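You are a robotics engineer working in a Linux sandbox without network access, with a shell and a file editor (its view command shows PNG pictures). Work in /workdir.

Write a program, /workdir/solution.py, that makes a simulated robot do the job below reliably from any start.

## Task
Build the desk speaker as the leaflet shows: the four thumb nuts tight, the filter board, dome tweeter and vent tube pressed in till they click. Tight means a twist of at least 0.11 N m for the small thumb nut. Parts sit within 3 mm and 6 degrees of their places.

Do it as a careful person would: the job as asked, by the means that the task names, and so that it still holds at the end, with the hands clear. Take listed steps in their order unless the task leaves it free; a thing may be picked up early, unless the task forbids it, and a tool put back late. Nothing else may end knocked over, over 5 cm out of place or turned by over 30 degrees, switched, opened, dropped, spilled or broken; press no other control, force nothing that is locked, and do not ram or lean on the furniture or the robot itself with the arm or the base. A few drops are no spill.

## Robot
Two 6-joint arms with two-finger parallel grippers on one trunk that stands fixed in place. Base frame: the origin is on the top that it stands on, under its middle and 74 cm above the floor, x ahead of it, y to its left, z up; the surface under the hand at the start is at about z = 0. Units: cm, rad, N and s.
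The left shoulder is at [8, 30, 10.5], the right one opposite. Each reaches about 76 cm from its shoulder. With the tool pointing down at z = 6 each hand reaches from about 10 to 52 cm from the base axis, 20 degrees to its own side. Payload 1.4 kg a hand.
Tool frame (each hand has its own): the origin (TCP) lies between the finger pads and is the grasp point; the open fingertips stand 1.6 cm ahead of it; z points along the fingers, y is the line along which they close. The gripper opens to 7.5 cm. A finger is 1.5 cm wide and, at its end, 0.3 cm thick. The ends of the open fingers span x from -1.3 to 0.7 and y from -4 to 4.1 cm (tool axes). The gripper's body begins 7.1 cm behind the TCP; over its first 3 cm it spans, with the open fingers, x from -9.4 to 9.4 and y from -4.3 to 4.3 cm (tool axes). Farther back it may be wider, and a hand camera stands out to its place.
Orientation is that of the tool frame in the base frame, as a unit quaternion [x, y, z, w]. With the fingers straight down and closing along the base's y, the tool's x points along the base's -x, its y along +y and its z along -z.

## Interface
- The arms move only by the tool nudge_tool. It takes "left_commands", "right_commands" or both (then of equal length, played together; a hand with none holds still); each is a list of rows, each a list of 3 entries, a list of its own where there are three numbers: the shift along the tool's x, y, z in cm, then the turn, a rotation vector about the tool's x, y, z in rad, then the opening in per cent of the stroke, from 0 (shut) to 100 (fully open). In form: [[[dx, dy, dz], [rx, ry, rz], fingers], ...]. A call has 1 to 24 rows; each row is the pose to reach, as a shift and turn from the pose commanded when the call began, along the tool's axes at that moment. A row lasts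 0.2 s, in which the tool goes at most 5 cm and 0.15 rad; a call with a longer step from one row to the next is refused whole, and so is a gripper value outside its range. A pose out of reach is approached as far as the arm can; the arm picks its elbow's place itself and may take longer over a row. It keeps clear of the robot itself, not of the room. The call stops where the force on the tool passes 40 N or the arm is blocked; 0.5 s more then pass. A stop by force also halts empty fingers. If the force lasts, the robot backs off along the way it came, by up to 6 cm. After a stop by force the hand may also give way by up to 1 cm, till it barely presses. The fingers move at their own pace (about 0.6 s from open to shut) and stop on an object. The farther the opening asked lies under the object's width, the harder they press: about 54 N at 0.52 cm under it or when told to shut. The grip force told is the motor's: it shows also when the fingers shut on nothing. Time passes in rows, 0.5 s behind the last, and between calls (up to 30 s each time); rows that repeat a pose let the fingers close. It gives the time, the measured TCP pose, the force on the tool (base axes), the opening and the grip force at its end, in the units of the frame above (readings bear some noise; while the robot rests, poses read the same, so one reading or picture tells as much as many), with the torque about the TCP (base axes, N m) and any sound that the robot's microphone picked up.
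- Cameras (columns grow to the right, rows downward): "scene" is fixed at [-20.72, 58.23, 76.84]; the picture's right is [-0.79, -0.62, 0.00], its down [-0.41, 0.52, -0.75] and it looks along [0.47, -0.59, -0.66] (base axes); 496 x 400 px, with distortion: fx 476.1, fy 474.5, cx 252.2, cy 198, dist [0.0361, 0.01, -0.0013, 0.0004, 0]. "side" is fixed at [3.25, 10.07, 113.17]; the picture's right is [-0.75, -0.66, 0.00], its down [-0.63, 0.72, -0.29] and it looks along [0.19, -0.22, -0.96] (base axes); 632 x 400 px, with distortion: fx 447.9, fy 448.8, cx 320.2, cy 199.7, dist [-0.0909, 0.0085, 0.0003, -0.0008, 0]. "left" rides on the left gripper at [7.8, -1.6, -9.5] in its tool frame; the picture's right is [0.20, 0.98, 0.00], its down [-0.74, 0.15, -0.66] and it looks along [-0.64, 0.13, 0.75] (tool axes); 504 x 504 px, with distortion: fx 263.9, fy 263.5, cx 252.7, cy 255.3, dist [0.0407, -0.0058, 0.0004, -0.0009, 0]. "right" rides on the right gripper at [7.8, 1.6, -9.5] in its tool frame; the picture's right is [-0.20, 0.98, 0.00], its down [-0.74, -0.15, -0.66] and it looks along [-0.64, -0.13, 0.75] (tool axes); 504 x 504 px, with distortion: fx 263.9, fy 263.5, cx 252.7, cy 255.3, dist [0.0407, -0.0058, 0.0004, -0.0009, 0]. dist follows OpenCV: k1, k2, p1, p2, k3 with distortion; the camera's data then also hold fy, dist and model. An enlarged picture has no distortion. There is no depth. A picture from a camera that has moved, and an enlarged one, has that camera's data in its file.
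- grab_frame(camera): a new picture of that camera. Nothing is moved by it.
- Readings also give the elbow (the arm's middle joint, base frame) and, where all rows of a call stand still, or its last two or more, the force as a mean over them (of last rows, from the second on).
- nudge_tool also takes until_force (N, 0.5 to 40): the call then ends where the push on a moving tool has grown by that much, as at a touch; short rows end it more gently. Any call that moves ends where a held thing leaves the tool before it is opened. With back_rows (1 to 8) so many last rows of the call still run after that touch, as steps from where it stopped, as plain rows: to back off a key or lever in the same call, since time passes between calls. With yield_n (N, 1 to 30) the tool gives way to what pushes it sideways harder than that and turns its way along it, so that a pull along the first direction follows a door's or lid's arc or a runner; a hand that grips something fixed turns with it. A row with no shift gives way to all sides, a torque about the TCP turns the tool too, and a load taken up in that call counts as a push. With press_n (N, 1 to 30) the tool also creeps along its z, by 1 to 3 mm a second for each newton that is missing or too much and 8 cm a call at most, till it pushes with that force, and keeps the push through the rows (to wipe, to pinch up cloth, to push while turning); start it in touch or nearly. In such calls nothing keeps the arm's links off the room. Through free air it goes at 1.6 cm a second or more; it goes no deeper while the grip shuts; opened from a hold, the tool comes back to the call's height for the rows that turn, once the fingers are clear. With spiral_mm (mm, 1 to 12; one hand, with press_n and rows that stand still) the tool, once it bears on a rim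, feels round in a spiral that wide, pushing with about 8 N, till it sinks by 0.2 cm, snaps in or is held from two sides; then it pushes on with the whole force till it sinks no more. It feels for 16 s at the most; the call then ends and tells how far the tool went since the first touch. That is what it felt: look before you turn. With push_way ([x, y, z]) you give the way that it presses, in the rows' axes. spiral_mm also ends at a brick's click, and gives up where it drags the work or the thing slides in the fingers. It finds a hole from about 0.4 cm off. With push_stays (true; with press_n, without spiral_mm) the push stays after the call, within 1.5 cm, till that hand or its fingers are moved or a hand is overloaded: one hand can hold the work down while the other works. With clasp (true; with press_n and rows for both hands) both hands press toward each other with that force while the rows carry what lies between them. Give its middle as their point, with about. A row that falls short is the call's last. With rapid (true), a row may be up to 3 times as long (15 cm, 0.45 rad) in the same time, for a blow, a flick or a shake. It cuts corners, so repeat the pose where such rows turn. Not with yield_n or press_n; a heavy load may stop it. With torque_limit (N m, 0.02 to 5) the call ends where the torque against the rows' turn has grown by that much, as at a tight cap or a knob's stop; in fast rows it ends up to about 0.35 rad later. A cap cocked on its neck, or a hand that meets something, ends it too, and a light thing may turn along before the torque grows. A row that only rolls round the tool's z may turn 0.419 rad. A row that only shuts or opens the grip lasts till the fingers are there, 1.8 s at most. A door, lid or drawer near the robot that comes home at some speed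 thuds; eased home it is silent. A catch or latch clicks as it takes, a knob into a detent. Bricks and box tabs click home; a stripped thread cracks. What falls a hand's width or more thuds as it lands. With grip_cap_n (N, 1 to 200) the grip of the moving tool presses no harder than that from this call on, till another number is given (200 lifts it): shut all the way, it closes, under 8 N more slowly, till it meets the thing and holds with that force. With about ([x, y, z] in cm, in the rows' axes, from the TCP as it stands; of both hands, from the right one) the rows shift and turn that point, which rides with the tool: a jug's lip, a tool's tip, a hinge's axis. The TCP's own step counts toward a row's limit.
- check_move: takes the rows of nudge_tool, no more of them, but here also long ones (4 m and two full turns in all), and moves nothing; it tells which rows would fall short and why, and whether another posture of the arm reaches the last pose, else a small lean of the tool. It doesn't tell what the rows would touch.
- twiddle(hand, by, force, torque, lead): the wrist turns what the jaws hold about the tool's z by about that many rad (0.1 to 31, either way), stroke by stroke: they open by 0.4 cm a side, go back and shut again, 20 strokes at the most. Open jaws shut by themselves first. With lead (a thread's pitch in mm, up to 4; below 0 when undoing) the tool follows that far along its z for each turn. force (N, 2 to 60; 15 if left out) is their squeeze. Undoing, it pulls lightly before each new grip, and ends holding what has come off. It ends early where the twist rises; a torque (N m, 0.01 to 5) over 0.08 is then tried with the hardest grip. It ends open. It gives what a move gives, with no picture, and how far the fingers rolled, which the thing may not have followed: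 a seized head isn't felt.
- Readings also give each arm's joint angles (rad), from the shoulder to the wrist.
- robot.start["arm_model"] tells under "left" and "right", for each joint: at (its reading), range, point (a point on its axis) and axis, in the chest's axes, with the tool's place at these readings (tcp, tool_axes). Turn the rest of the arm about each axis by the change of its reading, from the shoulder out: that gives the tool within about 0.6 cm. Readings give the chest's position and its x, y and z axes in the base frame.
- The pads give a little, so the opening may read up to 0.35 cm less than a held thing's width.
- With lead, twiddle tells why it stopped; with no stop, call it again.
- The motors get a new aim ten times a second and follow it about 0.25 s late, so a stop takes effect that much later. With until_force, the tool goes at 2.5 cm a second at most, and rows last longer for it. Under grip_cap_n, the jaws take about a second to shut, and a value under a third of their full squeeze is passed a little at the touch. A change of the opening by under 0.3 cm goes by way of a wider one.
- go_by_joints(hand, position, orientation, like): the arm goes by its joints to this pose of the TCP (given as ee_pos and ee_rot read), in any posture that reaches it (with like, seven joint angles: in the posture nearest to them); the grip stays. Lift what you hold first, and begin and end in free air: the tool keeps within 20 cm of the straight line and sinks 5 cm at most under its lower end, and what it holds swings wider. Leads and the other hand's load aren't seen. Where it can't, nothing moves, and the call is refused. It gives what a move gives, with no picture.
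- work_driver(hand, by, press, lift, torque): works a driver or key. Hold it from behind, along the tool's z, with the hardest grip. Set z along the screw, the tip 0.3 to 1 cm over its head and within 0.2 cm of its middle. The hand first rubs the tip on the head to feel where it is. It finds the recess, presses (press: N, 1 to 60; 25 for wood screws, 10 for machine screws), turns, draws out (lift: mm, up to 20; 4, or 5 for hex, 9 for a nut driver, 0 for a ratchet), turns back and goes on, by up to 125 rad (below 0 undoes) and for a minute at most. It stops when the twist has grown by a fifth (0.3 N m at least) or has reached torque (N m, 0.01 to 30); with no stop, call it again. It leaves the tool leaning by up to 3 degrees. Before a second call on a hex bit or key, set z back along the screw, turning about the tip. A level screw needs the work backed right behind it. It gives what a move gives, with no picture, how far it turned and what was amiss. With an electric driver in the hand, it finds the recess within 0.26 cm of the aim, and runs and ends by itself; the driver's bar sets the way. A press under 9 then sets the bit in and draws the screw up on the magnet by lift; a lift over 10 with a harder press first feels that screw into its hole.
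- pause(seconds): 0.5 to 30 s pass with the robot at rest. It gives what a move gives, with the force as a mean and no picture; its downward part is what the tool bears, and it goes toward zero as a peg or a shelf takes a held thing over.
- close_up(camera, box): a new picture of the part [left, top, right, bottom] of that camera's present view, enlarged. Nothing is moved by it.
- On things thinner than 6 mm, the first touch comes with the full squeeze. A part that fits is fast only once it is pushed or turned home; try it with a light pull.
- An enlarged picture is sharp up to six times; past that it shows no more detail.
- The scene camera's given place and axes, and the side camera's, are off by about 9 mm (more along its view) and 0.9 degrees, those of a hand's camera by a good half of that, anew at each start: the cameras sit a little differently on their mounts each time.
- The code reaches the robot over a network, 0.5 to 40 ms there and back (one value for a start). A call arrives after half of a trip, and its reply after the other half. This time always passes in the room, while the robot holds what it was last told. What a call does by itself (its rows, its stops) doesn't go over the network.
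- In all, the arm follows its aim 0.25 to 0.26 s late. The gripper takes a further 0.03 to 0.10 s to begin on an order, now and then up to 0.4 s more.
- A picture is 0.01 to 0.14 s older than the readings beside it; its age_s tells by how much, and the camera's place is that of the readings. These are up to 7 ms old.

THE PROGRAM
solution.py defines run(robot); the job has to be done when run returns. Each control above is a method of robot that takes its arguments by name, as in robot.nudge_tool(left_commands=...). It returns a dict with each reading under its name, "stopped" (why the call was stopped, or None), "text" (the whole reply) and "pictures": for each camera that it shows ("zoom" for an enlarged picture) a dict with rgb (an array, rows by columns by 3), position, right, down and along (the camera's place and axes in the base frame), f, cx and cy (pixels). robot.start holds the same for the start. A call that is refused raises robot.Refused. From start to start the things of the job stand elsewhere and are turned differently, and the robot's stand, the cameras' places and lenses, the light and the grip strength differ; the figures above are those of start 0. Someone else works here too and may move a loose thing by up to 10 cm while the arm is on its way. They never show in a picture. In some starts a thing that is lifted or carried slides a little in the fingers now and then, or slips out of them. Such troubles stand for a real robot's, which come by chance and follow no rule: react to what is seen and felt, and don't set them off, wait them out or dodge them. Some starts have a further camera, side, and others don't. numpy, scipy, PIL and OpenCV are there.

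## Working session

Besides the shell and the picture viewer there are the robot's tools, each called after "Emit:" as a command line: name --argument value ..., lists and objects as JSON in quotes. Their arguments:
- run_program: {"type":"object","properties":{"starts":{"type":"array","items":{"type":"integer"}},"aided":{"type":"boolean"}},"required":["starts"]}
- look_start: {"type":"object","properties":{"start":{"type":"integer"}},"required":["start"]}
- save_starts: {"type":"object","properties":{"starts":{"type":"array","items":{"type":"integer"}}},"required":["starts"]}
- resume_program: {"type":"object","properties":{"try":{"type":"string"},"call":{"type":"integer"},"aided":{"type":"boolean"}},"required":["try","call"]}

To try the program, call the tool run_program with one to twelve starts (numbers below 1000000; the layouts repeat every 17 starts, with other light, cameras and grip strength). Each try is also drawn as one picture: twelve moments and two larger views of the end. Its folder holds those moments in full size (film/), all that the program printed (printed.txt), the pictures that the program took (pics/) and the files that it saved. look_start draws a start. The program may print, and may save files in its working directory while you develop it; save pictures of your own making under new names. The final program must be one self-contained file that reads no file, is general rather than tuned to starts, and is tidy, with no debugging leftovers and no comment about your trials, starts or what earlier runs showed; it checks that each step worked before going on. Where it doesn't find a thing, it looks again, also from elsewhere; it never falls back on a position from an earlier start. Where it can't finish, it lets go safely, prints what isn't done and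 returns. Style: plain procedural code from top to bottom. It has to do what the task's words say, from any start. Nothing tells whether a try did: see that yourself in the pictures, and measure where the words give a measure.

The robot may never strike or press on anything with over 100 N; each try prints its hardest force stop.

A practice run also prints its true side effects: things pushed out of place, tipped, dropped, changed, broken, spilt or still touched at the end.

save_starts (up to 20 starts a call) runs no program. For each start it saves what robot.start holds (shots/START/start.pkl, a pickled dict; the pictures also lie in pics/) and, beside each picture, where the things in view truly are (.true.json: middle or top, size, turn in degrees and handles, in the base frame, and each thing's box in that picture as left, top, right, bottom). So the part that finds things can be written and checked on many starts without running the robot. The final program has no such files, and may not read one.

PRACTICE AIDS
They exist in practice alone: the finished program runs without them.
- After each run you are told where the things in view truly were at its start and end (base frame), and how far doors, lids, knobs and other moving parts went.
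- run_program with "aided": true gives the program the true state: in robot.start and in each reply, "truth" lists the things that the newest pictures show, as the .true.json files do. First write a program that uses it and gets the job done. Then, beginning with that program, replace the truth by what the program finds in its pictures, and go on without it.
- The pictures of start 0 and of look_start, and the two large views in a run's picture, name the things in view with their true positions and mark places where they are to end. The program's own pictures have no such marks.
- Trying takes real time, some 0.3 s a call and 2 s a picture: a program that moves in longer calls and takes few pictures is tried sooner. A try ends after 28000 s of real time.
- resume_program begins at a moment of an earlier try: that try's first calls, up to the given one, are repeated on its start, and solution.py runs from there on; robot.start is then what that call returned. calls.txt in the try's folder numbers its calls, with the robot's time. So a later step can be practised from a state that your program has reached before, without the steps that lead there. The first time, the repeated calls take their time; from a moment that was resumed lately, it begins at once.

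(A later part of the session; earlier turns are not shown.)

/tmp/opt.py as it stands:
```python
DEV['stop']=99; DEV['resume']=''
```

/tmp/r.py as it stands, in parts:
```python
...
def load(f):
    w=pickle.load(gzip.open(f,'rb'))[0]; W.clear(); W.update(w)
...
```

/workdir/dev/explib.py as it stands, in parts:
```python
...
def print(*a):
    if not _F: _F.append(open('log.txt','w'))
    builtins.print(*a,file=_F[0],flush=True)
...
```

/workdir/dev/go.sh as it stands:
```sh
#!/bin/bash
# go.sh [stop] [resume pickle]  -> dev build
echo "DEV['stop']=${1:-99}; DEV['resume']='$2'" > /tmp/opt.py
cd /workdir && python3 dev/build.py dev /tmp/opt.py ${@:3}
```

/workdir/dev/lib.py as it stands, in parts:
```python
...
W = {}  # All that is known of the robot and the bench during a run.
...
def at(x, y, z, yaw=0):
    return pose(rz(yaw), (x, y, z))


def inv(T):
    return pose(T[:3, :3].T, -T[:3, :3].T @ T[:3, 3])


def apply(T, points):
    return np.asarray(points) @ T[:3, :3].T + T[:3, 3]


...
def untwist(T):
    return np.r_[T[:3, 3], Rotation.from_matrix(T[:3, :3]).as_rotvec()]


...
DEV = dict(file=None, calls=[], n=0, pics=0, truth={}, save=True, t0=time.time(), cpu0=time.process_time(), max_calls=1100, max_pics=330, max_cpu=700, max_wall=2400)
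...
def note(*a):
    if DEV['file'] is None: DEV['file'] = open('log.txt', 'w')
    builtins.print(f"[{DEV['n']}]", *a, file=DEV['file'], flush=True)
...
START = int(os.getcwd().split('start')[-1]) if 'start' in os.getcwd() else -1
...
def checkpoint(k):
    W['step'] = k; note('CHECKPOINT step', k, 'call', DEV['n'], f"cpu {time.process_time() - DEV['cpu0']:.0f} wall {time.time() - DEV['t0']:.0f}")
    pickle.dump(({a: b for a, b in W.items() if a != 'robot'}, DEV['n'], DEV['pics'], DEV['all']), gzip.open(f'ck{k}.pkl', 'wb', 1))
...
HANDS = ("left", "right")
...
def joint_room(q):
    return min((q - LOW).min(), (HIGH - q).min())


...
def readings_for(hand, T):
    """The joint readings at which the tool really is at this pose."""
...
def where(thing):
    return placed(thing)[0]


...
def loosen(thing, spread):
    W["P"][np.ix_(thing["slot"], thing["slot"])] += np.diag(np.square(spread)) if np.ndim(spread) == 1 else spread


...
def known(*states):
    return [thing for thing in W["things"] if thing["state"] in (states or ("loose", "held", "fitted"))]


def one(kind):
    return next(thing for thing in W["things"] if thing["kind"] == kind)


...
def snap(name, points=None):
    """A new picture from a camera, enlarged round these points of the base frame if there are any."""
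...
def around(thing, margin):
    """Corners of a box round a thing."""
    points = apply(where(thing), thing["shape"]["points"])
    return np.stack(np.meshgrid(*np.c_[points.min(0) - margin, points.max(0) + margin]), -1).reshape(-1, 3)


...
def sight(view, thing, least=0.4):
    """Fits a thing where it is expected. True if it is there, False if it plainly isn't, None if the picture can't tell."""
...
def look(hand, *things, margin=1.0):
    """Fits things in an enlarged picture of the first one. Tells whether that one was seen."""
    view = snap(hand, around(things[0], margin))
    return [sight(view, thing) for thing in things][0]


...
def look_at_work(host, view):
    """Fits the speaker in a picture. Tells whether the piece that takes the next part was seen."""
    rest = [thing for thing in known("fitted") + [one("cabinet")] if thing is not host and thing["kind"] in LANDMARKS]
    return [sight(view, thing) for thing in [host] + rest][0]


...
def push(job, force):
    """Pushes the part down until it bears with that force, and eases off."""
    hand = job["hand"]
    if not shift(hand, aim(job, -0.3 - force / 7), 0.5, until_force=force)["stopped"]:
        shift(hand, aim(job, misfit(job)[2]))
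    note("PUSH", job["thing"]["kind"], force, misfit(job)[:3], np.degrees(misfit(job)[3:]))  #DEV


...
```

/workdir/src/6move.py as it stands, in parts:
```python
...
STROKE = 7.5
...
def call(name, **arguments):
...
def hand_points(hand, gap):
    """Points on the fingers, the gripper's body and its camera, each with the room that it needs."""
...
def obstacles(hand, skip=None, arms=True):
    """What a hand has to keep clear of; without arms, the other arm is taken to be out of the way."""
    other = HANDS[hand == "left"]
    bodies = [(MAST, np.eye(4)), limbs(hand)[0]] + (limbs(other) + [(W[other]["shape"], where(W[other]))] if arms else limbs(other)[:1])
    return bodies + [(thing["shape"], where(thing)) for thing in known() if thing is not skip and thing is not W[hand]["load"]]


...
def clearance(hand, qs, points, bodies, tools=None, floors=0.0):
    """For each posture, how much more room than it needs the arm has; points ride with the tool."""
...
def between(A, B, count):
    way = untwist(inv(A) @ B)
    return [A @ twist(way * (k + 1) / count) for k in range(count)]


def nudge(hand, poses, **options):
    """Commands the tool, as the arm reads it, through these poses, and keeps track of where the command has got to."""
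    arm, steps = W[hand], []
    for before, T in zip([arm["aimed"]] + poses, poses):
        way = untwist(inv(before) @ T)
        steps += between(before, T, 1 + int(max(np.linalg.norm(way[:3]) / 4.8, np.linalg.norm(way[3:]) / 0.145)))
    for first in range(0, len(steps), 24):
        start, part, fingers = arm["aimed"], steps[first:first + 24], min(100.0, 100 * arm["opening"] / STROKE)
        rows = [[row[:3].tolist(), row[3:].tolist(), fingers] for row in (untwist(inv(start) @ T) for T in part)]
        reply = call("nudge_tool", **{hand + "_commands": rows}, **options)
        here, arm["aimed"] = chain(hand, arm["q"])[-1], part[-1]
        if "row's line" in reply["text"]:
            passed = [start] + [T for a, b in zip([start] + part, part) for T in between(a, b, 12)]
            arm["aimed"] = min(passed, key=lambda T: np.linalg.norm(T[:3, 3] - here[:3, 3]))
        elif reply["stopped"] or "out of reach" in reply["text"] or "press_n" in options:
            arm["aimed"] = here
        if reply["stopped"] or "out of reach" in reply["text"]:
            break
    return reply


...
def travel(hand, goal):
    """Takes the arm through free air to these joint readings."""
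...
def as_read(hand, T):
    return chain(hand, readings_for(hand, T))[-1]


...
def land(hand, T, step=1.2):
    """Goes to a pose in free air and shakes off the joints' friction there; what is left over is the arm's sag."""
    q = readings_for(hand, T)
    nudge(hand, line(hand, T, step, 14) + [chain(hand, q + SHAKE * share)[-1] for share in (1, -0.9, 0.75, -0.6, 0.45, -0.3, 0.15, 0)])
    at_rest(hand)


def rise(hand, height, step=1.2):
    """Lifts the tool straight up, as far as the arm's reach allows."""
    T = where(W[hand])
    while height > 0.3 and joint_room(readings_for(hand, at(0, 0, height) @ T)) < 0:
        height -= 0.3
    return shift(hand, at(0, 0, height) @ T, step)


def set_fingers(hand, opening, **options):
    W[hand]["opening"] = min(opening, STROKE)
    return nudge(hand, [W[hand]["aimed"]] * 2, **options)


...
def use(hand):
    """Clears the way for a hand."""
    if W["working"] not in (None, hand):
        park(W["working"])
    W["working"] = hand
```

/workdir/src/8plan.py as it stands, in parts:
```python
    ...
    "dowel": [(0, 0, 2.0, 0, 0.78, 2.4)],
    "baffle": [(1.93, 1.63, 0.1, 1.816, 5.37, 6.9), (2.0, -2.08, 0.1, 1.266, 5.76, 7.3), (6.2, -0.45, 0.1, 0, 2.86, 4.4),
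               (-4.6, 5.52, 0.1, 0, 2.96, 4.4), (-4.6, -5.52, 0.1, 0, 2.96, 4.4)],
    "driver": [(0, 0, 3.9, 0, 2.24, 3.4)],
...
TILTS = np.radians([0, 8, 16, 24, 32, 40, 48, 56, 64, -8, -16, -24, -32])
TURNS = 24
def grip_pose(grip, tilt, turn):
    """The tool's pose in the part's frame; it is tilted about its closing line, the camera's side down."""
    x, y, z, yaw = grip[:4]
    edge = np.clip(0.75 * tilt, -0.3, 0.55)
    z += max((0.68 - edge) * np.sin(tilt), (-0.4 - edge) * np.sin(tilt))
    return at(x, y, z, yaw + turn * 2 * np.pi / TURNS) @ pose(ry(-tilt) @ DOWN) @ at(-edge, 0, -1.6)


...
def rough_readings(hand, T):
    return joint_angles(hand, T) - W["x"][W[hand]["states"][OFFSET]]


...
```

```bash
cd /workdir; grep -n "TWIDDLE\|twiddle" runs/012_start5/log.txt | cut -c1-700 | head -8; ls runs/012_start5 | grep -v "^f" ; python3 - <<'P'
import pickle
c=pickle.load(open('/workdir/runs/012_start5/calls.pkl','rb'))
for n,a,r in c[::-1]:
    if r.get('truth'):
        t=r['truth']; t=t if isinstance(t,list) else t['things']
        for x in t:
            if 'nut' in x['name']: print(x)
        break
P
```

```text
738:[311] twiddle right t=531.1 rows 0 {'by': 31, 'force': 20, 'torque': 0.16, 'lead': 1.0} at [19.17  9.63 11.19] lag  F [-0.6, -3.4, -2.4] gap 1.69 21.9 the arm has no room for the strokes fingers rolled: 0.698 strokes: 1
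739:[312] TWIDDLE [-0.06 -0.01  0.41 -0.01  0.   -0.69] TRUE in cabinet [-7.86 -3.44 10.  ] foot [9.3, 10.7] yaw 94 tilt 0 cabinet [24.6, 1.9, 3.6] -82.0 'chest axes: [[1.0, 0.0, 0.0], [0.0, 1.0, 0.0], [0.0, 0.0, 1.0]]\nfingers rolled: 0.698\nstrokes: 1\nstopped: the arm has no room for the strokes'
740:[313] twiddle right t=533.2 rows 0 {'by': 31, 'force': 20, 'torque': 0.16, 'lead': 1.0} at [19.17  9.64 11.2 ] lag  F [-1.0, -2.2, -0.1] gap 1.69 21.8 the arm has no room for the strokes fingers rolled: 0.0 strokes: 0
741:[314] TWIDDLE [-0.06 -0.03  0.42 -0.01  0.   -0.69] TRUE in cabinet [-7.86 -3.44 10.  ] foot [9.3, 10.7] yaw 94 tilt 0 cabinet [24.6, 1.9, 3.6] -82.0 'chest axes: [[1.0, 0.0, 0.0], [0.0, 1.0, 0.0], [0.0, 0.0, 1.0]]\nfingers rolled: 0.0\nstrokes: 0\nstopped: the arm has no room for the strokes'
742:[315] twiddle right t=535.3 rows 0 {'by': 31, 'force': 20, 'torque': 0.16, 'lead': 1.0} at [19.19  9.64 11.2 ] lag  F [-1.6, -2.7, -1.1] gap 1.69 20.2 the arm has no room for the strokes fingers rolled: 0.0 strokes: 0
743:[316] TWIDDLE [-0.08 -0.02  0.42 -0.    0.   -0.69] TRUE in cabinet [-7.86 -3.44 10.  ] foot [9.3, 10.7] yaw 94 tilt 0 cabinet [24.6, 1.9, 3.6] -82.0 'chest axes: [[1.0, 0.0, 0.0], [0.0, 1.0, 0.0], [0.0, 0.0, 1.0]]\nfingers rolled: 0.0\nstrokes: 0\nstopped: the arm has no room for the strokes'
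810:[359] twiddle left t=673.7 rows 0 {'by': 31, 'force': 20, 'torque': 0.16, 'lead': 1.0} at [25.7  10.66 10.92] lag  F [-0.3, 0.1, 0.2] gap 7.52 0.0  fingers rolled: 2.077 strokes: 4
811:[360] TWIDDLE [-0.14  0.1   0.11 -0.    0.   -1.2 ] TRUE in cabinet [-7.81  3.32 10.  ] foot [9.3, 10.7] yaw 87 tilt 0 cabinet [24.6, 1.9, 3.6] -82.0 'chest axes: [[1.0, 0.0, 0.0], [0.0, 1.0, 0.0], [0.0, 0.0, 1.0]]\nfingers rolled: 2.077\nstrokes: 4'
calls.pkl
calls.txt
ck0.pkl
ck1.pkl
ck10.pkl
ck11.pkl
ck12.pkl
ck13.pkl
ck14.pkl
ck2.pkl
ck3.pkl
ck4.pkl
ck5.pkl
ck6.pkl
ck7.pkl
ck8.pkl
ck9.pkl
log.txt
pics
printed.txt
solution.py
{'name': 'walnut dowel', 'centre': [28.9, 12.9, 6.9], 'size': [0.8, 0.8, 3.0], 'yaw': 42.0, 'tilt': 2, 'foot_top_z': [5.4, 8.4]}
{'name': 'walnut dowel', 'centre': [20.4, -9.2, 6.9], 'size': [0.8, 0.8, 3.0], 'yaw': 154.0, 'tilt': 0, 'foot_top_z': [5.4, 8.4]}
{'name': 'walnut dowel', 'centre': [17.4, 11.2, 6.9], 'size': [0.8, 0.8, 3.0], 'yaw': 132.0, 'tilt': 0, 'foot_top_z': [5.4, 8.4]}
{'name': 'walnut dowel', 'centre': [31.9, -7.5, 6.9], 'size': [0.8, 0.8, 3.0], 'yaw': 41.0, 'tilt': 2, 'foot_top_z': [5.4, 8.4]}
{'name': 'small thumb nut', 'centre': [20.2, 9.2, 10.0], 'size': [1.8, 1.8, 1.4], 'yaw': 11.0, 'tilt': 0, 'foot_top_z': [9.3, 10.7]}
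{'name': 'small thumb nut', 'centre': [26.8, 10.1, 9.9], 'size': [1.8, 1.8, 1.4], 'yaw': -24.0, 'tilt': 0, 'foot_top_z': [9.2, 10.6]}
{'name': 'small thumb nut', 'centre': [27.7, 3.5, 10.0], 'size': [1.8, 1.8, 1.4], 'yaw': -86.0, 'tilt': 0, 'foot_top_z': [9.3, 10.7]}
{'name': 'small thumb nut', 'centre': [21.2, 2.6, 10.0], 'size': [1.8, 1.8, 1.4], 'yaw': 35.0, 'tilt': 0, 'foot_top_z': [9.3, 10.7]}
```

```bash
cd /workdir; python3 - <<'P'
import re
s=open('src/6move.py').read()
old=s[s.index('def nudge(hand'):s.index('        here, arm["aimed"] = chain')]
new='''def nudge(hand, poses, openings=None, **options):
    """Commands the tool, as the arm reads it, through these poses, and keeps track of where the command has got to."""
    arm, steps, fingers, scale = W[hand], [], [], 3 if "rapid" in options else 1
    for before, T, opening in zip([arm["aimed"]] + poses, poses, openings or [arm["opening"]] * len(poses)):
        way = untwist(inv(before) @ T) / scale
        steps += between(before, T, 1 + int(max(np.linalg.norm(way[:3]) / 4.8, np.linalg.norm(way[3:]) / 0.145)))
        fingers += [min(100.0, 100 * opening / STROKE)] * (len(steps) - len(fingers))
        arm["opening"] = opening
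    for first in range(0, len(steps), 24):
        start, part = arm["aimed"], steps[first:first + 24]
        rows = [[row[:3].tolist(), row[3:].tolist(), f] for row, f in zip((untwist(inv(start) @ T) for T in part), fingers[first:])]
        reply = call("nudge_tool", **{hand + "_commands": rows}, **options)
'''
s=s.replace(old,new); open('src/6move.py','w').write(s)
s=open('src/8plan.py').read()
s=s.replace('(1.93, 1.63, 0.1, 1.816, 5.37, 6.9), (2.0, -2.08, 0.1, 1.266, 5.76, 7.3), (6.2, -0.45, 0.1, 0, 2.86, 4.4)','(1.93, 1.63, 0.1, 1.816, 5.75, 6.9), (2.0, -2.08, 0.1, 1.266, 6.15, 7.3), (6.2, -0.45, 0.1, 0, 3.3, 4.4)').replace('0.1, 0, 2.96, 4.4','0.1, 0, 3.06, 4.4')
open('src/8plan.py','w').write(s)
P
cat > /tmp/x_nut.py <<'P'
DEV['skip'] = {s: (0, 1, 2, 4, 5) for s in range(100)}
DEV['max_wall'] = 1000
def screw(job):
    push(job, job["force"]); return True
def longest_swing(hand, seat, tilt, bodies):
    grip, points = (0, 0, 0.6, 0), hand_points(hand, 3.8)
    tools = [seat @ grip_pose(grip, tilt, -k / 2) for k in range(2 * TURNS)]
    qs = np.array([rough_readings(hand, T) for T in tools])
    good = np.array([joint_room(q) > 0.06 for q in qs])
    if good.any():
        good[good] = clearance(hand, qs[good], points, bodies, [T for T, g in zip(tools, good) if g]) > 0
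    best = (0, 0)
    for first in range(len(qs)):
        n = 0
        while n < len(qs) and good[(first + n) % len(qs)] and (n == 0 or np.abs(qs[(first + n) % len(qs)] - qs[(first + n - 1) % len(qs)]).max() < 0.4): n += 1
        best = max(best, (n, first))
    return best
def nut_truth(nut):
    c = apply(where(nut), (0, 0, .7))
    t = min((t for t in DEV['truth'] if 'nut' in t['name'] and 'centre' in t), key=lambda t: np.linalg.norm(c - t['centre']))
    return t
def tighten(nut, step, pace, cap):
    host = one('baffle'); seat = lambda: where(host) @ at(*step[2])
    offers = []
    for hand in HANDS:
        bodies = obstacles(hand, nut, arms=False)
        for tilt in TILTS[:5]:
            n, first = longest_swing(hand, seat(), tilt, bodies); offers.append((n - 12 * tilt + (hand == W['working']), hand, tilt, n, first))
    note('swings', [(o[1][0], round(o[2], 2), o[3]) for o in offers])
    _, hand, tilt, n, first = max(offers)
    arm = W[hand]; use(hand); arm['opening'] = 3.8
    span = (n - 1) * np.pi / TURNS; a0 = first * np.pi / TURNS
    tool = lambda a, z=0.0: seat() @ at(0, 0, z, -a) @ grip_pose((0, 0, 0.6, 0), tilt, 0)
    if not travel(hand, readings_for(hand, tool(a0 + span / 2, 3.0))): return
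    look(hand, host, nut); 
    land(hand, tool(a0 + span / 2, 1.6)); view = snap(hand, around(nut, 1.5)); look_at_work(host, view); sight(view, nut)
    land(hand, tool(a0 + span / 2, 0.1))
    here = a0 + span / 2; last = nut_truth(nut)['yaw']; still = 0; total = 0
    def stroke(a, b, cap, press):
        nonlocal here, last, total
        back = [as_read(hand, tool(x)) for x in np.linspace(here, a, 2 + int(abs(here - a) / pace))[1:]]
        xs = np.linspace(a, b, 2 + int(abs(b - a) / pace))[1:]
        forth = [as_read(hand, tool(x, -press * min(1, (k + 1) / 2))) for k, x in enumerate(xs)]
        poses = [arm['aimed']] + back + [back[-1]] + forth
        r = nudge(hand, poses, [3.8] * (1 + len(back)) + [0] * (1 + len(forth)), rapid=True, grip_cap_n=cap)
        here = b; off = apply(inv(seat()) @ where(arm), (0, 0, 1.6))
        view = snap(hand, around(nut, 1.2)); loosen(nut, [.02, .02, .1, .002, .002, 0]); seen = sight(view, nut); t = nut_truth(nut)
        turned = (last - t['yaw']) % 360; last = t['yaw']
        note('STROKE', f"cap {cap} span {np.degrees(b - a):.0f} turned {turned:.0f} foot {t['foot_top_z'][0]} tilt {t['tilt']} seen {seen} z {(inv(seat()) @ where(nut))[2, 3]:.3f} t {r['time']:.1f}", 'M', r[hand + '_moment'], 'F', r[hand + '_ft_force'], 'grip', r[hand + '_grasp_force'], r[hand + '_finger_gap'], 'off', off, 'q6lag', round(readings_for(hand, tool(b, -press))[5] - arm['q'][5], 3), r['stopped'], [l for l in r['text'].split('\n') if 'heard' in l], 'cab', DEV['all']['desk speaker cabinet']['yaw'])
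        return turned
    for k in range(24):
        turned = stroke(a0, a0 + span, cap, 0.25 if k < 2 else 0.1)
        if k > 3 and (turned < 15 or turned > 345): break
    for c in (10, 15, 20, 26, 33, 42, 200, 200):
        stroke(a0 + span / 2 - 0.4, a0 + span / 2 + 0.4, c, 0.1)
    set_fingers(hand, 3.8, grip_cap_n=200); rise(hand, 3)
_do_step = do_step
def do_step(step):
    before = known('fitted'); ok = _do_step(step)
    if ok and step[0] == 'nut':
        nut = next(t for t in known('fitted') if not any(t is b for b in before))
        checkpoint(50)
        tighten(nut, step, *{5: (0.4, 15), 7: (0.3, 10), 6: (0.4, 200), 11: (0.44, 22)}[START])
    return ok
P
dev/go.sh 10 "" /tmp/x_nut.py
```

```text
(no output)
```

Emit:
run_program --starts '[5,6,7,11]' --aided true

```text
start 5: the program ran to its end; ended at 415 s after 213 calls; force stops 0; side effects: none; picture: runs/013_start5/film.png
truly, at the start (base frame, cm): desk speaker cabinet middle [24.6, 1.9, 3.6], turned -82.0 degrees; damping ring middle [47.9, -5.8, 1.1], turned 54.0 degrees; window brace middle [35.0, -15.5, 3.6], turned -90.0 degrees; walnut dowel middle [41.3, -37.1, 1.5], turned -48.0 degrees; walnut dowel middle [20.9, -28.3, 1.5], turned 52.0 degrees; walnut dowel middle [49.3, -44.0, 1.5], turned -19.0 degrees; front baffle middle [48.0, 33.7, 2.5], turned -90.0 degrees; bass driver middle [21.0, 30.3, 3.5], turned 113.0 degrees; filter board middle [40.5, 10.3, 1.3], turned -25.0 degrees; small thumb nut middle [46.4, -22.8, 0.7], turned -124.0 degrees; small thumb nut middle [42.3, -29.4, 0.7], turned -22.0 degrees; small thumb nut middle [59.4, -25.7, 0.7], turned -86.0 degrees; small thumb nut middle [25.9, -37.7, 0.7], turned 57.0 degrees; dome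 tweeter middle [24.4, 44.1, 1.4], turned -87.0 degrees; bass vent tube middle [49.7, -30.3, 2.3], turned 25.0 degrees; leaflet middle [66.4, 4.0, 13.3], turned -90.0 degrees
truly, at the end (base frame, cm): desk speaker cabinet middle [24.6, 1.9, 3.6], turned -82.0 degrees; damping ring middle [47.9, -5.8, 1.1], turned 54.0 degrees; window brace middle [35.0, -15.5, 3.6], turned -90.0 degrees; walnut dowel middle [31.8, -7.5, 6.9], turned 0.0 degrees; walnut dowel middle [17.4, 11.2, 6.9], turned 129.0 degrees; walnut dowel middle [49.3, -44.0, 1.5], turned -19.0 degrees; front baffle middle [24.6, 1.8, 8.5], turned -82.0 degrees; bass driver middle [24.0, 6.4, 7.9], turned 7.0 degrees; filter board middle [40.5, 10.3, 1.3], turned -25.0 degrees; small thumb nut middle [20.3, 9.2, 9.5], turned -12.0 degrees; small thumb nut middle [42.3, -29.4, 0.7], turned -22.0 degrees; small thumb nut middle [59.4, -25.7, 0.7], turned -86.0 degrees; small thumb nut middle [25.9, -37.7, 0.7], turned 57.0 degrees; dome tweeter middle [24.4, 44.1, 1.4], turned -87.0 degrees; bass vent tube middle [49.7, -30.3, 2.3], turned 25.0 degrees

start 6: the program ran to its end; ended at 389 s after 212 calls; force stops 0; side effects: none; picture: runs/013_start6/film.png
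truly, at the start (base frame, cm): desk speaker cabinet middle [21.6, 0.5, 3.6], turned 66.0 degrees; damping ring middle [58.5, -35.9, 1.1], turned 119.0 degrees; window brace middle [35.0, -15.5, 3.6], turned -90.0 degrees; walnut dowel middle [50.9, -6.4, 1.5], turned -76.0 degrees; walnut dowel middle [48.1, -19.7, 1.5], turned -73.0 degrees; walnut dowel middle [14.8, -15.9, 1.5], turned -156.0 degrees; walnut dowel middle [49.7, -26.9, 1.5], turned 113.0 degrees; front baffle middle [50.6, 42.6, 2.5], turned 158.0 degrees; bass driver middle [42.8, 21.4, 3.5], turned -9.0 degrees; filter board middle [49.1, 0.2, 1.3], turned -94.0 degrees; small thumb nut middle [46.6, -39.5, 0.7], turned 53.0 degrees; small thumb nut middle [30.1, -29.5, 0.7], turned -115.0 degrees; small thumb nut middle [35.9, -7.1, 0.7], turned -12.0 degrees; small thumb nut middle [53.2, -24.7, 0.7], turned 177.0 degrees; dome tweeter middle [31.6, 22.7, 1.4], turned -77.0 degrees; bass vent tube middle [53.7, -17.2, 2.3], turned 95.0 degrees
truly, at the end (base frame, cm): desk speaker cabinet middle [21.4, 0.6, 3.6], turned 65.0 degrees; damping ring middle [58.5, -35.9, 1.1], turned 119.0 degrees; window brace middle [35.0, -15.5, 3.6], turned -90.0 degrees; walnut dowel middle [48.1, -19.7, 1.5], turned -73.0 degrees; walnut dowel middle [22.4, -11.2, 6.9], turned -104.0 degrees; walnut dowel middle [49.7, -26.9, 1.5], turned 113.0 degrees; front baffle middle [21.5, 0.6, 8.5], turned 65.0 degrees; bass driver middle [19.5, -3.6, 7.9], turned -26.0 degrees; filter board middle [49.1, 0.2, 1.3], turned -94.0 degrees; small thumb nut middle [46.6, -39.5, 0.7], turned 53.0 degrees; small thumb nut middle [30.1, -29.5, 0.7], turned -115.0 degrees; small thumb nut middle [21.0, -8.0, 9.5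], turned -58.0 degrees; small thumb nut middle [53.2, -24.7, 0.7], turned 177.0 degrees; dome tweeter middle [31.6, 22.7, 1.4], turned -77.0 degrees; bass vent tube middle [53.7, -17.2, 2.3], turned 95.0 degrees

start 7: the program ran to its end; ended at 489 s after 242 calls; force stops 0; side effects: none; picture: runs/013_start7/film.png
truly, at the start (base frame, cm): desk speaker cabinet middle [22.9, -4.9, 3.6], turned -8.0 degrees; damping ring middle [51.9, -47.6, 1.1], turned 33.0 degrees; window brace middle [35.0, -25.5, 3.6], turned -90.0 degrees; walnut dowel middle [20.8, -22.2, 1.5], turned 123.0 degrees; walnut dowel middle [26.3, -20.0, 1.5], turned -28.0 degrees; walnut dowel middle [36.9, -45.1, 1.5], turned 72.0 degrees; walnut dowel middle [41.4, -19.4, 1.5], turned -148.0 degrees; front baffle middle [48.0, 23.7, 2.5], turned -90.0 degrees; bass driver middle [30.1, 14.3, 3.5], turned -101.0 degrees; filter board middle [60.6, -42.1, 1.3], turned -109.0 degrees; small thumb nut middle [39.4, -39.7, 0.7], turned 153.0 degrees; small thumb nut middle [53.3, -18.6, 0.7], turned 27.0 degrees; small thumb nut middle [33.0, -40.9, 0.7], turned 87.0 degrees; small thumb nut middle [41.0, -11.3, 0.7], turned 49.0 degrees; dome tweeter middle [30.0, 30.1, 1.4], turned -73.0 degrees; bass vent tube middle [48.4, -35.5, 2.3], turned 17.0 degrees
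truly, at the end (base frame, cm): desk speaker cabinet middle [22.9, -4.9, 3.6], turned -8.0 degrees; damping ring middle [51.9, -47.6, 1.1], turned 33.0 degrees; window brace middle [35.0, -25.5, 3.6], turned -90.0 degrees; walnut dowel middle [20.8, -22.2, 1.5], turned 123.0 degrees; walnut dowel middle [11.8, -9.1, 6.9], turned 24.0 degrees; walnut dowel middle [36.9, -45.1, 1.5], turned 72.0 degrees; walnut dowel middle [33.9, -0.7, 6.9], turned -108.0 degrees; front baffle middle [22.9, -4.9, 8.5], turned -9.0 degrees; bass driver middle [18.4, -4.1, 7.9], turned -99.0 degrees; filter board middle [60.6, -42.1, 1.3], turned -109.0 degrees; small thumb nut middle [39.4, -39.7, 0.7], turned 153.0 degrees; small thumb nut middle [53.3, -18.6, 0.7], turned 27.0 degrees; small thumb nut middle [33.0, -40.9, 0.7], turned 87.0 degrees; small thumb nut middle [14.5, -6.9, 9.5], turned 24.0 degrees; dome tweeter middle [30.0, 30.1, 1.4], turned -73.0 degrees; bass vent tube middle [48.4, -35.5, 2.3], turned 17.0 degrees

start 11: the program ran to its end; ended at 401 s after 213 calls; force stops 0; side effects: none; picture: runs/013_start11/film.png
truly, at the start (base frame, cm): desk speaker cabinet middle [31.7, 22.6, 3.6], turned -87.0 degrees; damping ring middle [52.7, -4.8, 1.1], turned -20.0 degrees; window brace middle [35.0, 4.5, 3.6], turned -90.0 degrees; walnut dowel middle [15.7, 18.8, 1.5], turned -90.0 degrees; walnut dowel middle [50.3, 15.3, 1.5], turned 93.0 degrees; walnut dowel middle [48.6, 30.1, 1.5], turned -108.0 degrees; walnut dowel middle [41.5, 25.1, 1.5], turned -101.0 degrees; front baffle middle [48.0, 53.7, 2.5], turned -90.0 degrees; bass driver middle [23.9, 45.1, 3.5], turned -18.0 degrees; filter board middle [55.0, -17.0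, 1.3], turned -119.0 degrees; small thumb nut middle [50.5, 19.2, 0.7], turned -37.0 degrees; small thumb nut middle [16.4, 15.7, 0.7], turned 171.0 degrees; small thumb nut middle [44.2, 16.9, 0.7], turned 157.0 degrees; small thumb nut middle [29.5, -14.7, 0.7], turned -80.0 degrees; dome tweeter middle [28.4, 62.1, 1.4], turned 117.0 degrees; bass vent tube middle [43.5, 32.4, 2.3], turned -22.0 degrees
truly, at the end (base frame, cm): desk speaker cabinet middle [31.7, 22.6, 3.6], turned -87.0 degrees; damping ring middle [52.7, -4.8, 1.1], turned -20.0 degrees; window brace middle [35.0, 4.5, 3.6], turned -90.0 degrees; walnut dowel middle [25.5, 32.6, 6.9], turned -29.0 degrees; walnut dowel middle [38.0, 12.6, 6.9], turned 173.0 degrees; walnut dowel middle [48.6, 30.1, 1.5], turned -108.0 degrees; walnut dowel middle [41.5, 25.1, 1.5], turned -101.0 degrees; front baffle middle [31.7, 22.6, 8.5], turned -88.0 degrees; bass driver middle [31.5, 27.2, 7.9], turned -88.0 degrees; filter board middle [55.0, -17.0, 1.3], turned -119.0 degrees; small thumb nut middle [50.5, 19.2, 0.7], turned -37.0 degrees; small thumb nut middle [28.1, 30.4, 9.5], turned 179.0 degrees; small thumb nut middle [44.2, 16.9, 0.7], turned 157.0 degrees; small thumb nut middle [29.5, -14.7, 0.7], turned -80.0 degrees; dome tweeter middle [28.4, 62.1, 1.4], turned 117.0 degrees; bass vent tube middle [43.5, 32.4, 2.3], turned -22.0 degrees
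```

```bash
cd /workdir; for s in 5 6 7 11; do echo == $s; grep "swings\|STROKE" runs/013_start$s/log.txt | cut -c1-230 | sed 's/STROKE //'; done
```

```text
== 5
[165] swings [('l', np.float64(0.0), 33), ('l', np.float64(0.14), 32), ('l', np.float64(0.28), 30), ('l', np.float64(0.42), 28), ('l', np.float64(0.56), 26), ('r', np.float64(0.0), 5), ('r', np.float64(0.14), 25), ('r', np.float64
[174] cap 15 span 240 turned 241 foot 9.2 tilt 0 seen True z 0.301 t 300.6 M [0.0, 0.09, -0.01] F [-0.9, -1.8, 0.7] grip 12.0 1.67 off [-0.06  0.03  0.42] q6lag -0.012 None [] cab -82.0
[176] cap 15 span 240 turned 240 foot 9.2 tilt 0 seen True z 0.219 t 308.2 M [-0.07, 0.03, 0.06] F [0.8, -1.8, 0.9] grip 12.3 1.67 off [0.02 0.06 0.5 ] q6lag -0.016 None [] cab -82.0
[178] cap 15 span 240 turned 240 foot 9.1 tilt 0 seen True z 0.164 t 315.8 M [-0.12, 0.02, 0.05] F [-0.8, 0.3, 0.8] grip 12.7 1.67 off [0.02 0.07 0.52] q6lag -0.012 None [] cab -82.0
[180] cap 15 span 240 turned 239 foot 9.1 tilt 0 seen True z 0.140 t 323.5 M [0.03, 0.11, 0.07] F [1.2, -3.4, 1.3] grip 12.1 1.67 off [0.03 0.01 0.48] q6lag -0.007 None [] cab -82.0
[182] cap 15 span 240 turned 241 foot 9.0 tilt 0 seen True z 0.074 t 331.0 M [-0.1, 0.06, 0.05] F [0.9, -1.4, 0.0] grip 13.2 1.73 off [0.06 0.1  0.52] q6lag -0.018 None [] cab -82.0
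[184] cap 15 span 240 turned 240 foot 9.0 tilt 0 seen True z 0.048 t 338.5 M [-0.13, 0.04, 0.04] F [1.0, 0.2, 0.1] grip 12.1 1.73 off [0.06 0.07 0.52] q6lag -0.012 None [] cab -82.0
[186] cap 15 span 240 turned 240 foot 8.9 tilt 0 seen True z -0.048 t 346.0 M [-0.12, 0.02, 0.05] F [2.0, -1.8, -0.1] grip 12.5 1.7 off [0.03 0.08 0.54] q6lag -0.012 None [] cab -82.0
[188] cap 15 span 240 turned 240 foot 8.9 tilt 0 seen True z -0.105 t 353.5 M [-0.13, 0.04, 0.05] F [-1.3, 1.3, 0.3] grip 13.7 1.7 off [0.04 0.07 0.54] q6lag -0.018 None [] cab -82.0
[190] cap 15 span 240 turned 239 foot 8.8 tilt 0 seen True z -0.128 t 360.9 M [-0.1, -0.02, 0.09] F [0.1, 1.9, 0.5] grip 12.8 1.7 off [0.05 0.09 0.56] q6lag -0.016 None [] cab -82.0
[192] cap 15 span 240 turned 19 foot 8.8 tilt 0 seen True z -0.162 t 368.4 M [-0.04, 0.04, 0.11] F [-2.2, 1.4, 0.5] grip 14.8 1.77 off [-0.01 -0.01  0.49] q6lag -0.018 None [] cab -82.0
[194] cap 15 span 240 turned 3 foot 8.8 tilt 0 seen True z -0.124 t 375.9 M [-0.07, 0.0, 0.12] F [1.0, -2.5, 1.0] grip 13.4 1.78 off [-0.01 -0.05  0.48] q6lag -0.018 None [] cab -82.0
[196] cap 10 span 46 turned 0 foot 8.8 tilt 0 seen None z -0.124 t 381.9 M [0.0, -0.02, 0.1] F [-0.1, -0.3, 2.3] grip 6.9 1.73 off [ 0.27 -0.04  0.56] q6lag -0.02 None [] cab -82.0
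[198] cap 15 span 46 turned 0 foot 8.8 tilt 0 seen True z -0.109 t 386.2 M [-0.03, -0.07, 0.15] F [-0.6, -1.8, 0.7] grip 12.0 1.72 off [ 0.19 -0.05  0.58] q6lag -0.022 None [] cab -82.0
[200] cap 20 span 46 turned 0 foot 8.8 tilt 0 seen None z -0.109 t 390.4 M [0.0, -0.1, 0.19] F [-0.9, -0.8, 1.2] grip 18.8 1.69 off [ 0.17 -0.02  0.56] q6lag -0.024 None [] cab -82.0
[202] cap 26 span 46 turned 4 foot 8.8 tilt 0 seen True z -0.123 t 394.1 M [-0.05, -0.09, 0.17] F [-0.8, 0.8, -0.6] grip 23.8 1.68 off [ 0.24 -0.01  0.59] q6lag -0.024 None [] cab -82.0
[204] cap 33 span 46 turned 6 foot 8.8 tilt 0 seen True z -0.133 t 397.7 M [0.01, -0.13, 0.14] F [-1.5, 0.3, 0.3] grip 29.3 1.67 off [ 0.41 -0.01  0.58] q6lag -0.019 None [] cab -82.0
[206] cap 42 span 46 turned 13 foot 8.8 tilt 0 seen True z -0.081 t 401.2 M [0.02, -0.21, 0.38] F [-1.7, 1.3, -0.9] grip 41.6 1.66 off [ 0.21 -0.02  0.53] q6lag -0.043 None [] cab -82.0
[208] cap 200 span 46 turned 18 foot 8.8 tilt 0 seen True z -0.140 t 404.3 M [-0.09, 0.14, 0.25] F [1.4, -0.9, 3.6] grip 50.0 1.67 off [0.37 0.05 0.57] q6lag -0.042 None [] cab -82.0
[210] cap 200 span 46 turned 0 foot 8.8 tilt 0 seen True z -0.096 t 407.4 M [0.06, -0.11, 0.32] F [0.4, -2.7, 0.7] grip 50.5 1.67 off [0.42 0.06 0.6 ] q6lag -0.034 None [] cab -82.0
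== 6
[166] swings [('l', np.float64(0.0), 3), ('l', np.float64(0.14), 21), ('l', np.float64(0.28), 22), ('l', np.float64(0.42), 22), ('l', np.float64(0.56), 22), ('r', np.float64(0.0), 33), ('r', np.float64(0.14), 32), ('r', np.float64
[173] cap 200 span 240 turned 237 foot 9.2 tilt 0 seen True z 0.391 t 288.6 M [-0.15, -0.22, 0.08] F [1.5, 1.9, 3.3] grip 56.0 1.68 off [0.08 0.15 0.54] q6lag 0.012 None [] cab 66.0
[175] cap 200 span 240 turned 234 foot 9.2 tilt 0 seen True z 0.348 t 294.9 M [-0.27, -0.08, 0.05] F [2.8, 2.9, 3.6] grip 56.4 1.69 off [0.09 0.1  0.55] q6lag 0.011 None [] cab 66.0
[177] cap 200 span 240 turned 235 foot 9.1 tilt 0 seen True z 0.315 t 301.1 M [-0.29, 0.09, 0.04] F [1.9, 3.6, 2.3] grip 55.3 1.68 off [0.11 0.1  0.6 ] q6lag 0.009 None [] cab 66.0
[179] cap 200 span 240 turned 237 foot 9.1 tilt 0 seen True z 0.273 t 307.4 M [-0.31, -0.04, 0.04] F [1.7, 4.1, 2.7] grip 55.9 1.68 off [ 0.08 -0.    0.57] q6lag 0.014 None [] cab 66.0
[181] cap 200 span 240 turned 229 foot 9.0 tilt 0 seen True z 0.230 t 313.7 M [-0.18, -0.08, 0.09] F [1.0, 2.2, 1.3] grip 56.0 1.65 off [0.13 0.12 0.51] q6lag 0.007 None [] cab 66.0
[183] cap 200 span 240 turned 236 foot 9.0 tilt 0 seen True z 0.138 t 320.0 M [0.12, -0.34, 0.02] F [-0.5, 0.2, 1.9] grip 55.7 1.64 off [0.07 0.13 0.53] q6lag 0.014 None [] cab 66.0
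[185] cap 200 span 240 turned 235 foot 8.9 tilt 0 seen True z 0.156 t 326.2 M [-0.03, -0.35, 0.06] F [-0.1, 1.4, 2.1] grip 55.7 1.65 off [0.12 0.06 0.61] q6lag 0.012 None [] cab 66.0
[187] cap 200 span 240 turned 236 foot 8.9 tilt 0 seen True z 0.060 t 332.4 M [0.25, -0.37, -0.02] F [-0.6, -2.4, 1.0] grip 56.2 1.7 off [0.08 0.09 0.54] q6lag 0.014 None [] cab 66.0
[189] cap 200 span 240 turned 235 foot 8.8 tilt 0 seen True z 0.031 t 338.7 M [-0.1, -0.05, 0.03] F [1.4, 1.5, 1.6] grip 55.9 1.65 off [0.08 0.06 0.54] q6lag 0.015 None [] cab 66.0
[191] cap 200 span 240 turned 104 foot 8.8 tilt 0 seen None z 0.031 t 345.0 M [-0.04, 0.05, -0.04] F [-1.0, -0.8, -1.5] grip 43.1 0.01 off [-0.17 -1.33  0.53] q6lag 0.404 stopped in row 24 (right hand): the held thing left 
[193] cap 200 span 240 turned 5 foot 8.8 tilt 0 seen None z 0.031 t 351.8 M [-0.03, 0.0, -0.01] F [-1.7, -1.3, -0.8] grip 42.6 0.01 off [-0.93 -1.02  0.51] q6lag 0.241 stopped in row 24 (right hand): the held thing left the
[195] cap 10 span 46 turned 359 foot 8.8 tilt 0 seen True z 0.031 t 357.4 M [0.06, 0.0, 0.04] F [0.0, -0.6, 1.5] grip 9.7 1.71 off [ 0.38 -0.05  0.71] q6lag 0.011 None [] cab 65.0
[197] cap 15 span 46 turned 0 foot 8.8 tilt 0 seen True z 0.055 t 361.6 M [0.04, 0.05, 0.05] F [2.5, 1.8, 1.5] grip 13.2 1.71 off [ 0.53 -0.21  0.67] q6lag 0.016 None [] cab 65.0
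[199] cap 20 span 46 turned 0 foot 8.8 tilt 0 seen True z 0.032 t 365.9 M [0.1, 0.01, 0.1] F [2.0, 0.4, 1.5] grip 16.6 1.7 off [ 0.47 -0.15  0.68] q6lag 0.019 None [] cab 65.0
[201] cap 26 span 46 turned 0 foot 8.8 tilt 0 seen True z 0.044 t 370.0 M [0.1, 0.05, 0.05] F [-0.9, -1.7, -0.2] grip 21.0 1.66 off [ 0.37 -0.18  0.66] q6lag 0.015 None [] cab 65.0
[203] cap 33 span 46 turned 1 foot 8.8 tilt 0 seen True z 0.045 t 373.4 M [0.11, 0.07, 0.15] F [0.3, -1.1, 0.8] grip 31.8 1.66 off [ 0.39 -0.13  0.71] q6lag 0.028 None [] cab 65.0
[205] cap 42 span 46 turned 1 foot 8.8 tilt 0 seen True z -0.112 t 376.8 M [0.02, 0.04, 0.2] F [-0.1, -2.9, 1.0] grip 39.0 1.66 off [ 0.63 -0.17  0.77] q6lag 0.029 None [] cab 65.0
[207] cap 200 span 46 turned 0 foot 8.8 tilt 0 seen True z 0.019 t 380.0 M [0.11, 0.06, 0.37] F [1.2, 0.6, 0.3] grip 56.4 1.65 off [ 0.55 -0.18  0.68] q6lag 0.05 None [] cab 65.0
[209] cap 200 span 46 turned 3 foot 8.8 tilt 0 seen True z 0.082 t 383.1 M [-0.19, -0.06, 0.43] F [2.1, 4.0, 1.8] grip 55.8 1.65 off [0.27 0.01 0.73] q6lag 0.052 None [] cab 65.0
== 7
[186] swings [('l', np.float64(0.0), 32), ('l', np.float64(0.14), 31), ('l', np.float64(0.28), 18), ('l', np.float64(0.42), 16), ('l', np.float64(0.56), 15), ('r', np.float64(0.0), 33), ('r', np.float64(0.14), 32), ('r', np.float6
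[193] cap 10 span 240 turned 238 foot 9.2 tilt 0 seen True z 0.438 t 360.3 M [-0.09, -0.05, 0.07] F [-0.3, 1.0, 2.6] grip 13.3 1.68 off [0.04 0.01 0.54] q6lag 0.013 None [] cab -8.0
[196] cap 10 span 240 turned 239 foot 9.2 tilt 0 seen True z 0.390 t 369.8 M [-0.09, -0.02, 0.04] F [2.1, 1.2, 3.1] grip 13.7 1.71 off [-0.07  0.04  0.57] q6lag 0.01 None [] cab -8.0
[199] cap 10 span 240 turned 239 foot 9.1 tilt 0 seen True z 0.356 t 379.5 M [0.06, -0.1, 0.04] F [0.6, 1.2, 0.9] grip 10.6 1.71 off [-0.    0.03  0.53] q6lag 0.008 None [] cab -8.0
[202] cap 10 span 240 turned 239 foot 9.1 tilt 0 seen True z 0.303 t 388.4 M [0.06, -0.11, 0.06] F [1.2, 0.8, 0.3] grip 13.5 1.71 off [-0.03  0.02  0.53] q6lag 0.011 None [] cab -8.0
[205] cap 10 span 240 turned 240 foot 9.0 tilt 0 seen True z 0.297 t 397.4 M [0.04, -0.11, 0.03] F [-0.4, 0.7, 1.1] grip 13.7 1.71 off [0.04 0.04 0.63] q6lag 0.006 None [] cab -8.0
[208] cap 10 span 240 turned 240 foot 9.0 tilt 0 seen True z 0.220 t 406.8 M [0.06, -0.1, 0.04] F [-0.2, 0.8, 0.5] grip 13.6 1.71 off [-0.08  0.1   0.59] q6lag 0.013 None [] cab -8.0
[211] cap 10 span 240 turned 240 foot 8.9 tilt 0 seen True z 0.131 t 416.1 M [0.06, -0.11, 0.07] F [1.0, -0.4, 3.5] grip 14.0 1.71 off [-0.06  0.07  0.58] q6lag 0.008 None [] cab -8.0
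[214] cap 10 span 240 turned 240 foot 8.9 tilt 0 seen True z 0.091 t 425.2 M [-0.11, 0.03, 0.08] F [1.2, 2.9, 1.9] grip 10.8 1.71 off [-0.09  0.08  0.64] q6lag 0.004 None [] cab -8.0
[217] cap 10 span 240 turned 240 foot 8.8 tilt 0 seen True z 0.053 t 434.2 M [0.06, -0.09, 0.09] F [0.0, -0.7, -0.2] grip 11.1 1.71 off [-0.11  0.07  0.58] q6lag 0.01 None [] cab -8.0
[220] cap 10 span 240 turned 24 foot 8.8 tilt 0 seen True z 0.059 t 443.4 M [-0.07, -0.04, 0.09] F [1.4, 2.6, 1.9] grip 9.7 1.74 off [ 0.11 -0.01  0.56] q6lag 0.007 None [] cab -8.0
[223] cap 10 span 240 turned 1 foot 8.8 tilt 0 seen True z 0.036 t 452.6 M [0.06, -0.06, 0.09] F [0.8, 0.9, -0.2] grip 8.6 1.74 off [ 0.04 -0.02  0.6 ] q6lag 0.017 None [] cab -8.0
[225] cap 10 span 46 turned 0 foot 8.8 tilt 0 seen True z 0.003 t 458.3 M [0.04, 0.06, 0.05] F [0.1, 1.8, -0.1] grip 7.0 1.7 off [0.17 0.27 0.64] q6lag 0.009 None [] cab -8.0
[227] cap 15 span 46 turned 0 foot 8.8 tilt 0 seen True z 0.028 t 462.3 M [0.07, 0.02, 0.1] F [-0.1, -0.9, -0.3] grip 12.5 1.7 off [0.09 0.17 0.63] q6lag 0.011 None [] cab -8.0
[229] cap 20 span 46 turned 1 foot 8.8 tilt 0 seen True z 0.031 t 466.2 M [0.03, -0.03, 0.09] F [-0.5, -0.1, 0.7] grip 18.6 1.73 off [0.14 0.24 0.64] q6lag 0.011 None [] cab -8.0
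[231] cap 26 span 46 turned 5 foot 8.8 tilt 0 seen True z 0.007 t 469.6 M [0.05, 0.02, 0.07] F [-0.1, -1.2, 1.4] grip 22.6 1.73 off [0.12 0.17 0.63] q6lag 0.017 None [] cab -8.0
[233] cap 33 span 46 turned 7 foot 8.8 tilt 0 seen True z 0.022 t 473.3 M [0.04, 0.01, 0.2] F [1.1, 1.8, 2.7] grip 30.5 1.73 off [0.22 0.34 0.62] q6lag 0.022 None [] cab -8.0
[235] cap 42 span 46 turned 4 foot 8.8 tilt 0 seen True z 0.025 t 476.5 M [0.05, -0.04, 0.31] F [1.9, 1.7, 2.0] grip 37.0 1.72 off [0.15 0.27 0.65] q6lag 0.035 None [] cab -8.0
[237] cap 200 span 46 turned 22 foot 8.8 tilt 0 seen True z 0.009 t 479.3 M [0.1, 0.12, 0.33] F [0.3, -2.5, 0.5] grip 51.5 1.72 off [-0.02 -0.    0.63] q6lag 0.043 None [] cab -8.0
[239] cap 200 span 46 turned 3 foot 8.8 tilt 0 seen True z 0.014 t 482.4 M [0.09, 0.11, 0.47] F [0.7, -1.8, 1.1] grip 51.4 1.72 off [0.16 0.3  0.63] q6lag 0.045 None [] cab -8.0
== 11
[167] swings [('l', np.float64(0.0), 33), ('l', np.float64(0.14), 32), ('l', np.float64(0.28), 30), ('l', np.float64(0.42), 28), ('l', np.float64(0.56), 26), ('r', np.float64(0.0), 0), ('r', np.float64(0.14), 0), ('r', np.float64(
[174] cap 22 span 240 turned 240 foot 9.2 tilt 0 seen True z 0.380 t 299.9 M [-0.11, 0.0, 0.07] F [1.8, 0.4, 1.6] grip 18.9 1.68 off [-0.1  -0.07  0.51] q6lag -0.021 None [] cab -87.0
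[176] cap 22 span 240 turned 240 foot 9.2 tilt 0 seen True z 0.375 t 306.6 M [-0.08, 0.02, 0.05] F [1.6, 0.7, 2.6] grip 18.5 1.69 off [0.02 0.06 0.56] q6lag -0.009 None [] cab -87.0
[178] cap 22 span 240 turned 241 foot 9.1 tilt 0 seen True z 0.285 t 313.4 M [-0.14, -0.12, 0.05] F [2.0, -0.8, 0.9] grip 18.7 1.68 off [0.03 0.02 0.52] q6lag -0.014 None [] cab -87.0
[180] cap 22 span 240 turned 240 foot 9.1 tilt 0 seen True z 0.240 t 320.1 M [-0.09, -0.09, 0.05] F [-1.8, 1.1, 0.6] grip 19.3 1.68 off [0.03 0.08 0.52] q6lag -0.018 None [] cab -87.0
[182] cap 22 span 240 turned 239 foot 9.0 tilt 0 seen None z 0.240 t 326.9 M [-0.11, -0.14, 0.06] F [-0.8, 0.8, 0.1] grip 19.6 1.68 off [0.03 0.09 0.53] q6lag -0.016 None [] cab -87.0
[184] cap 22 span 240 turned 241 foot 9.0 tilt 0 seen True z 0.100 t 333.8 M [-0.06, 0.1, 0.01] F [3.6, -0.4, 1.5] grip 19.4 1.68 off [-0.05  0.05  0.47] q6lag -0.01 None [] cab -87.0
[186] cap 22 span 240 turned 240 foot 8.9 tilt 0 seen True z 0.072 t 340.4 M [0.03, 0.09, 0.05] F [2.6, -1.3, 1.3] grip 18.9 1.69 off [-0.05  0.07  0.47] q6lag -0.009 None [] cab -87.0
[188] cap 22 span 240 turned 240 foot 8.9 tilt 0 seen True z 0.050 t 347.1 M [-0.11, -0.13, 0.03] F [2.3, -0.1, 1.0] grip 18.9 1.68 off [-0.02  0.08  0.41] q6lag -0.012 None [] cab -87.0
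[190] cap 22 span 240 turned 240 foot 8.8 tilt 0 seen None z 0.050 t 353.8 M [-0.09, -0.16, 0.1] F [1.6, 0.0, 1.7] grip 19.3 1.69 off [-0.07  0.11  0.46] q6lag -0.021 None [] cab -87.0
[192] cap 22 span 240 turned 25 foot 8.8 tilt 0 seen True z -0.022 t 360.4 M [-0.1, -0.07, 0.17] F [1.1, -0.4, -0.5] grip 19.7 1.71 off [0.07 0.07 0.43] q6lag -0.03 None [] cab -87.0
[194] cap 22 span 240 turned 2 foot 8.8 tilt 0 seen True z -0.014 t 367.1 M [-0.08, -0.08, 0.22] F [1.6, 0.8, 1.3] grip 19.2 1.69 off [0.02 0.07 0.51] q6lag -0.037 None [] cab -87.0
[196] cap 10 span 46 turned 0 foot 8.8 tilt 0 seen True z -0.034 t 372.2 M [0.05, 0.01, 0.08] F [1.5, 0.0, 0.7] grip 8.2 1.73 off [0.05 0.17 0.52] q6lag -0.007 None [] cab -87.0
[198] cap 15 span 46 turned 0 foot 8.8 tilt 0 seen None z -0.034 t 376.1 M [-0.07, -0.06, 0.1] F [2.2, 0.3, 1.3] grip 11.8 1.73 off [-0.03  0.1   0.49] q6lag -0.01 None [] cab -87.0
[200] cap 20 span 46 turned 0 foot 8.8 tilt 0 seen True z -0.022 t 379.6 M [0.06, -0.01, 0.13] F [2.8, -1.0, 3.5] grip 18.2 1.7 off [-0.02  0.12  0.5 ] q6lag -0.015 None [] cab -87.0
[202] cap 26 span 46 turned 2 foot 8.8 tilt 0 seen True z -0.048 t 383.1 M [0.0, 0.01, 0.13] F [4.1, 1.7, 1.2] grip 23.4 1.71 off [-0.01  0.2   0.45] q6lag -0.022 None [] cab -87.0
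[204] cap 33 span 46 turned 4 foot 8.8 tilt 0 seen True z -0.063 t 386.4 M [0.04, -0.02, 0.11] F [1.8, -0.9, 0.0] grip 28.9 1.72 off [0.05 0.29 0.55] q6lag -0.026 None [] cab -87.0
[206] cap 42 span 46 turned 7 foot 8.8 tilt 0 seen True z -0.039 t 389.5 M [0.08, -0.05, 0.28] F [-1.4, -1.3, 0.2] grip 36.1 1.72 off [0.09 0.37 0.5 ] q6lag -0.033 None [] cab -87.0
[208] cap 200 span 46 turned 11 foot 8.8 tilt 0 seen True z 0.028 t 392.2 M [-0.06, 0.03, 0.45] F [3.9, 1.2, 0.8] grip 49.9 1.63 off [0.05 0.27 0.49] q6lag -0.038 None [] cab -87.0
[210] cap 200 span 46 turned 1 foot 8.8 tilt 0 seen None z 0.028 t 394.9 M [-0.05, -0.08, 0.36] F [-0.9, 0.8, 0.9] grip 50.6 1.63 off [-0.01  0.18  0.48] q6lag -0.038 None [] cab -87.0
```

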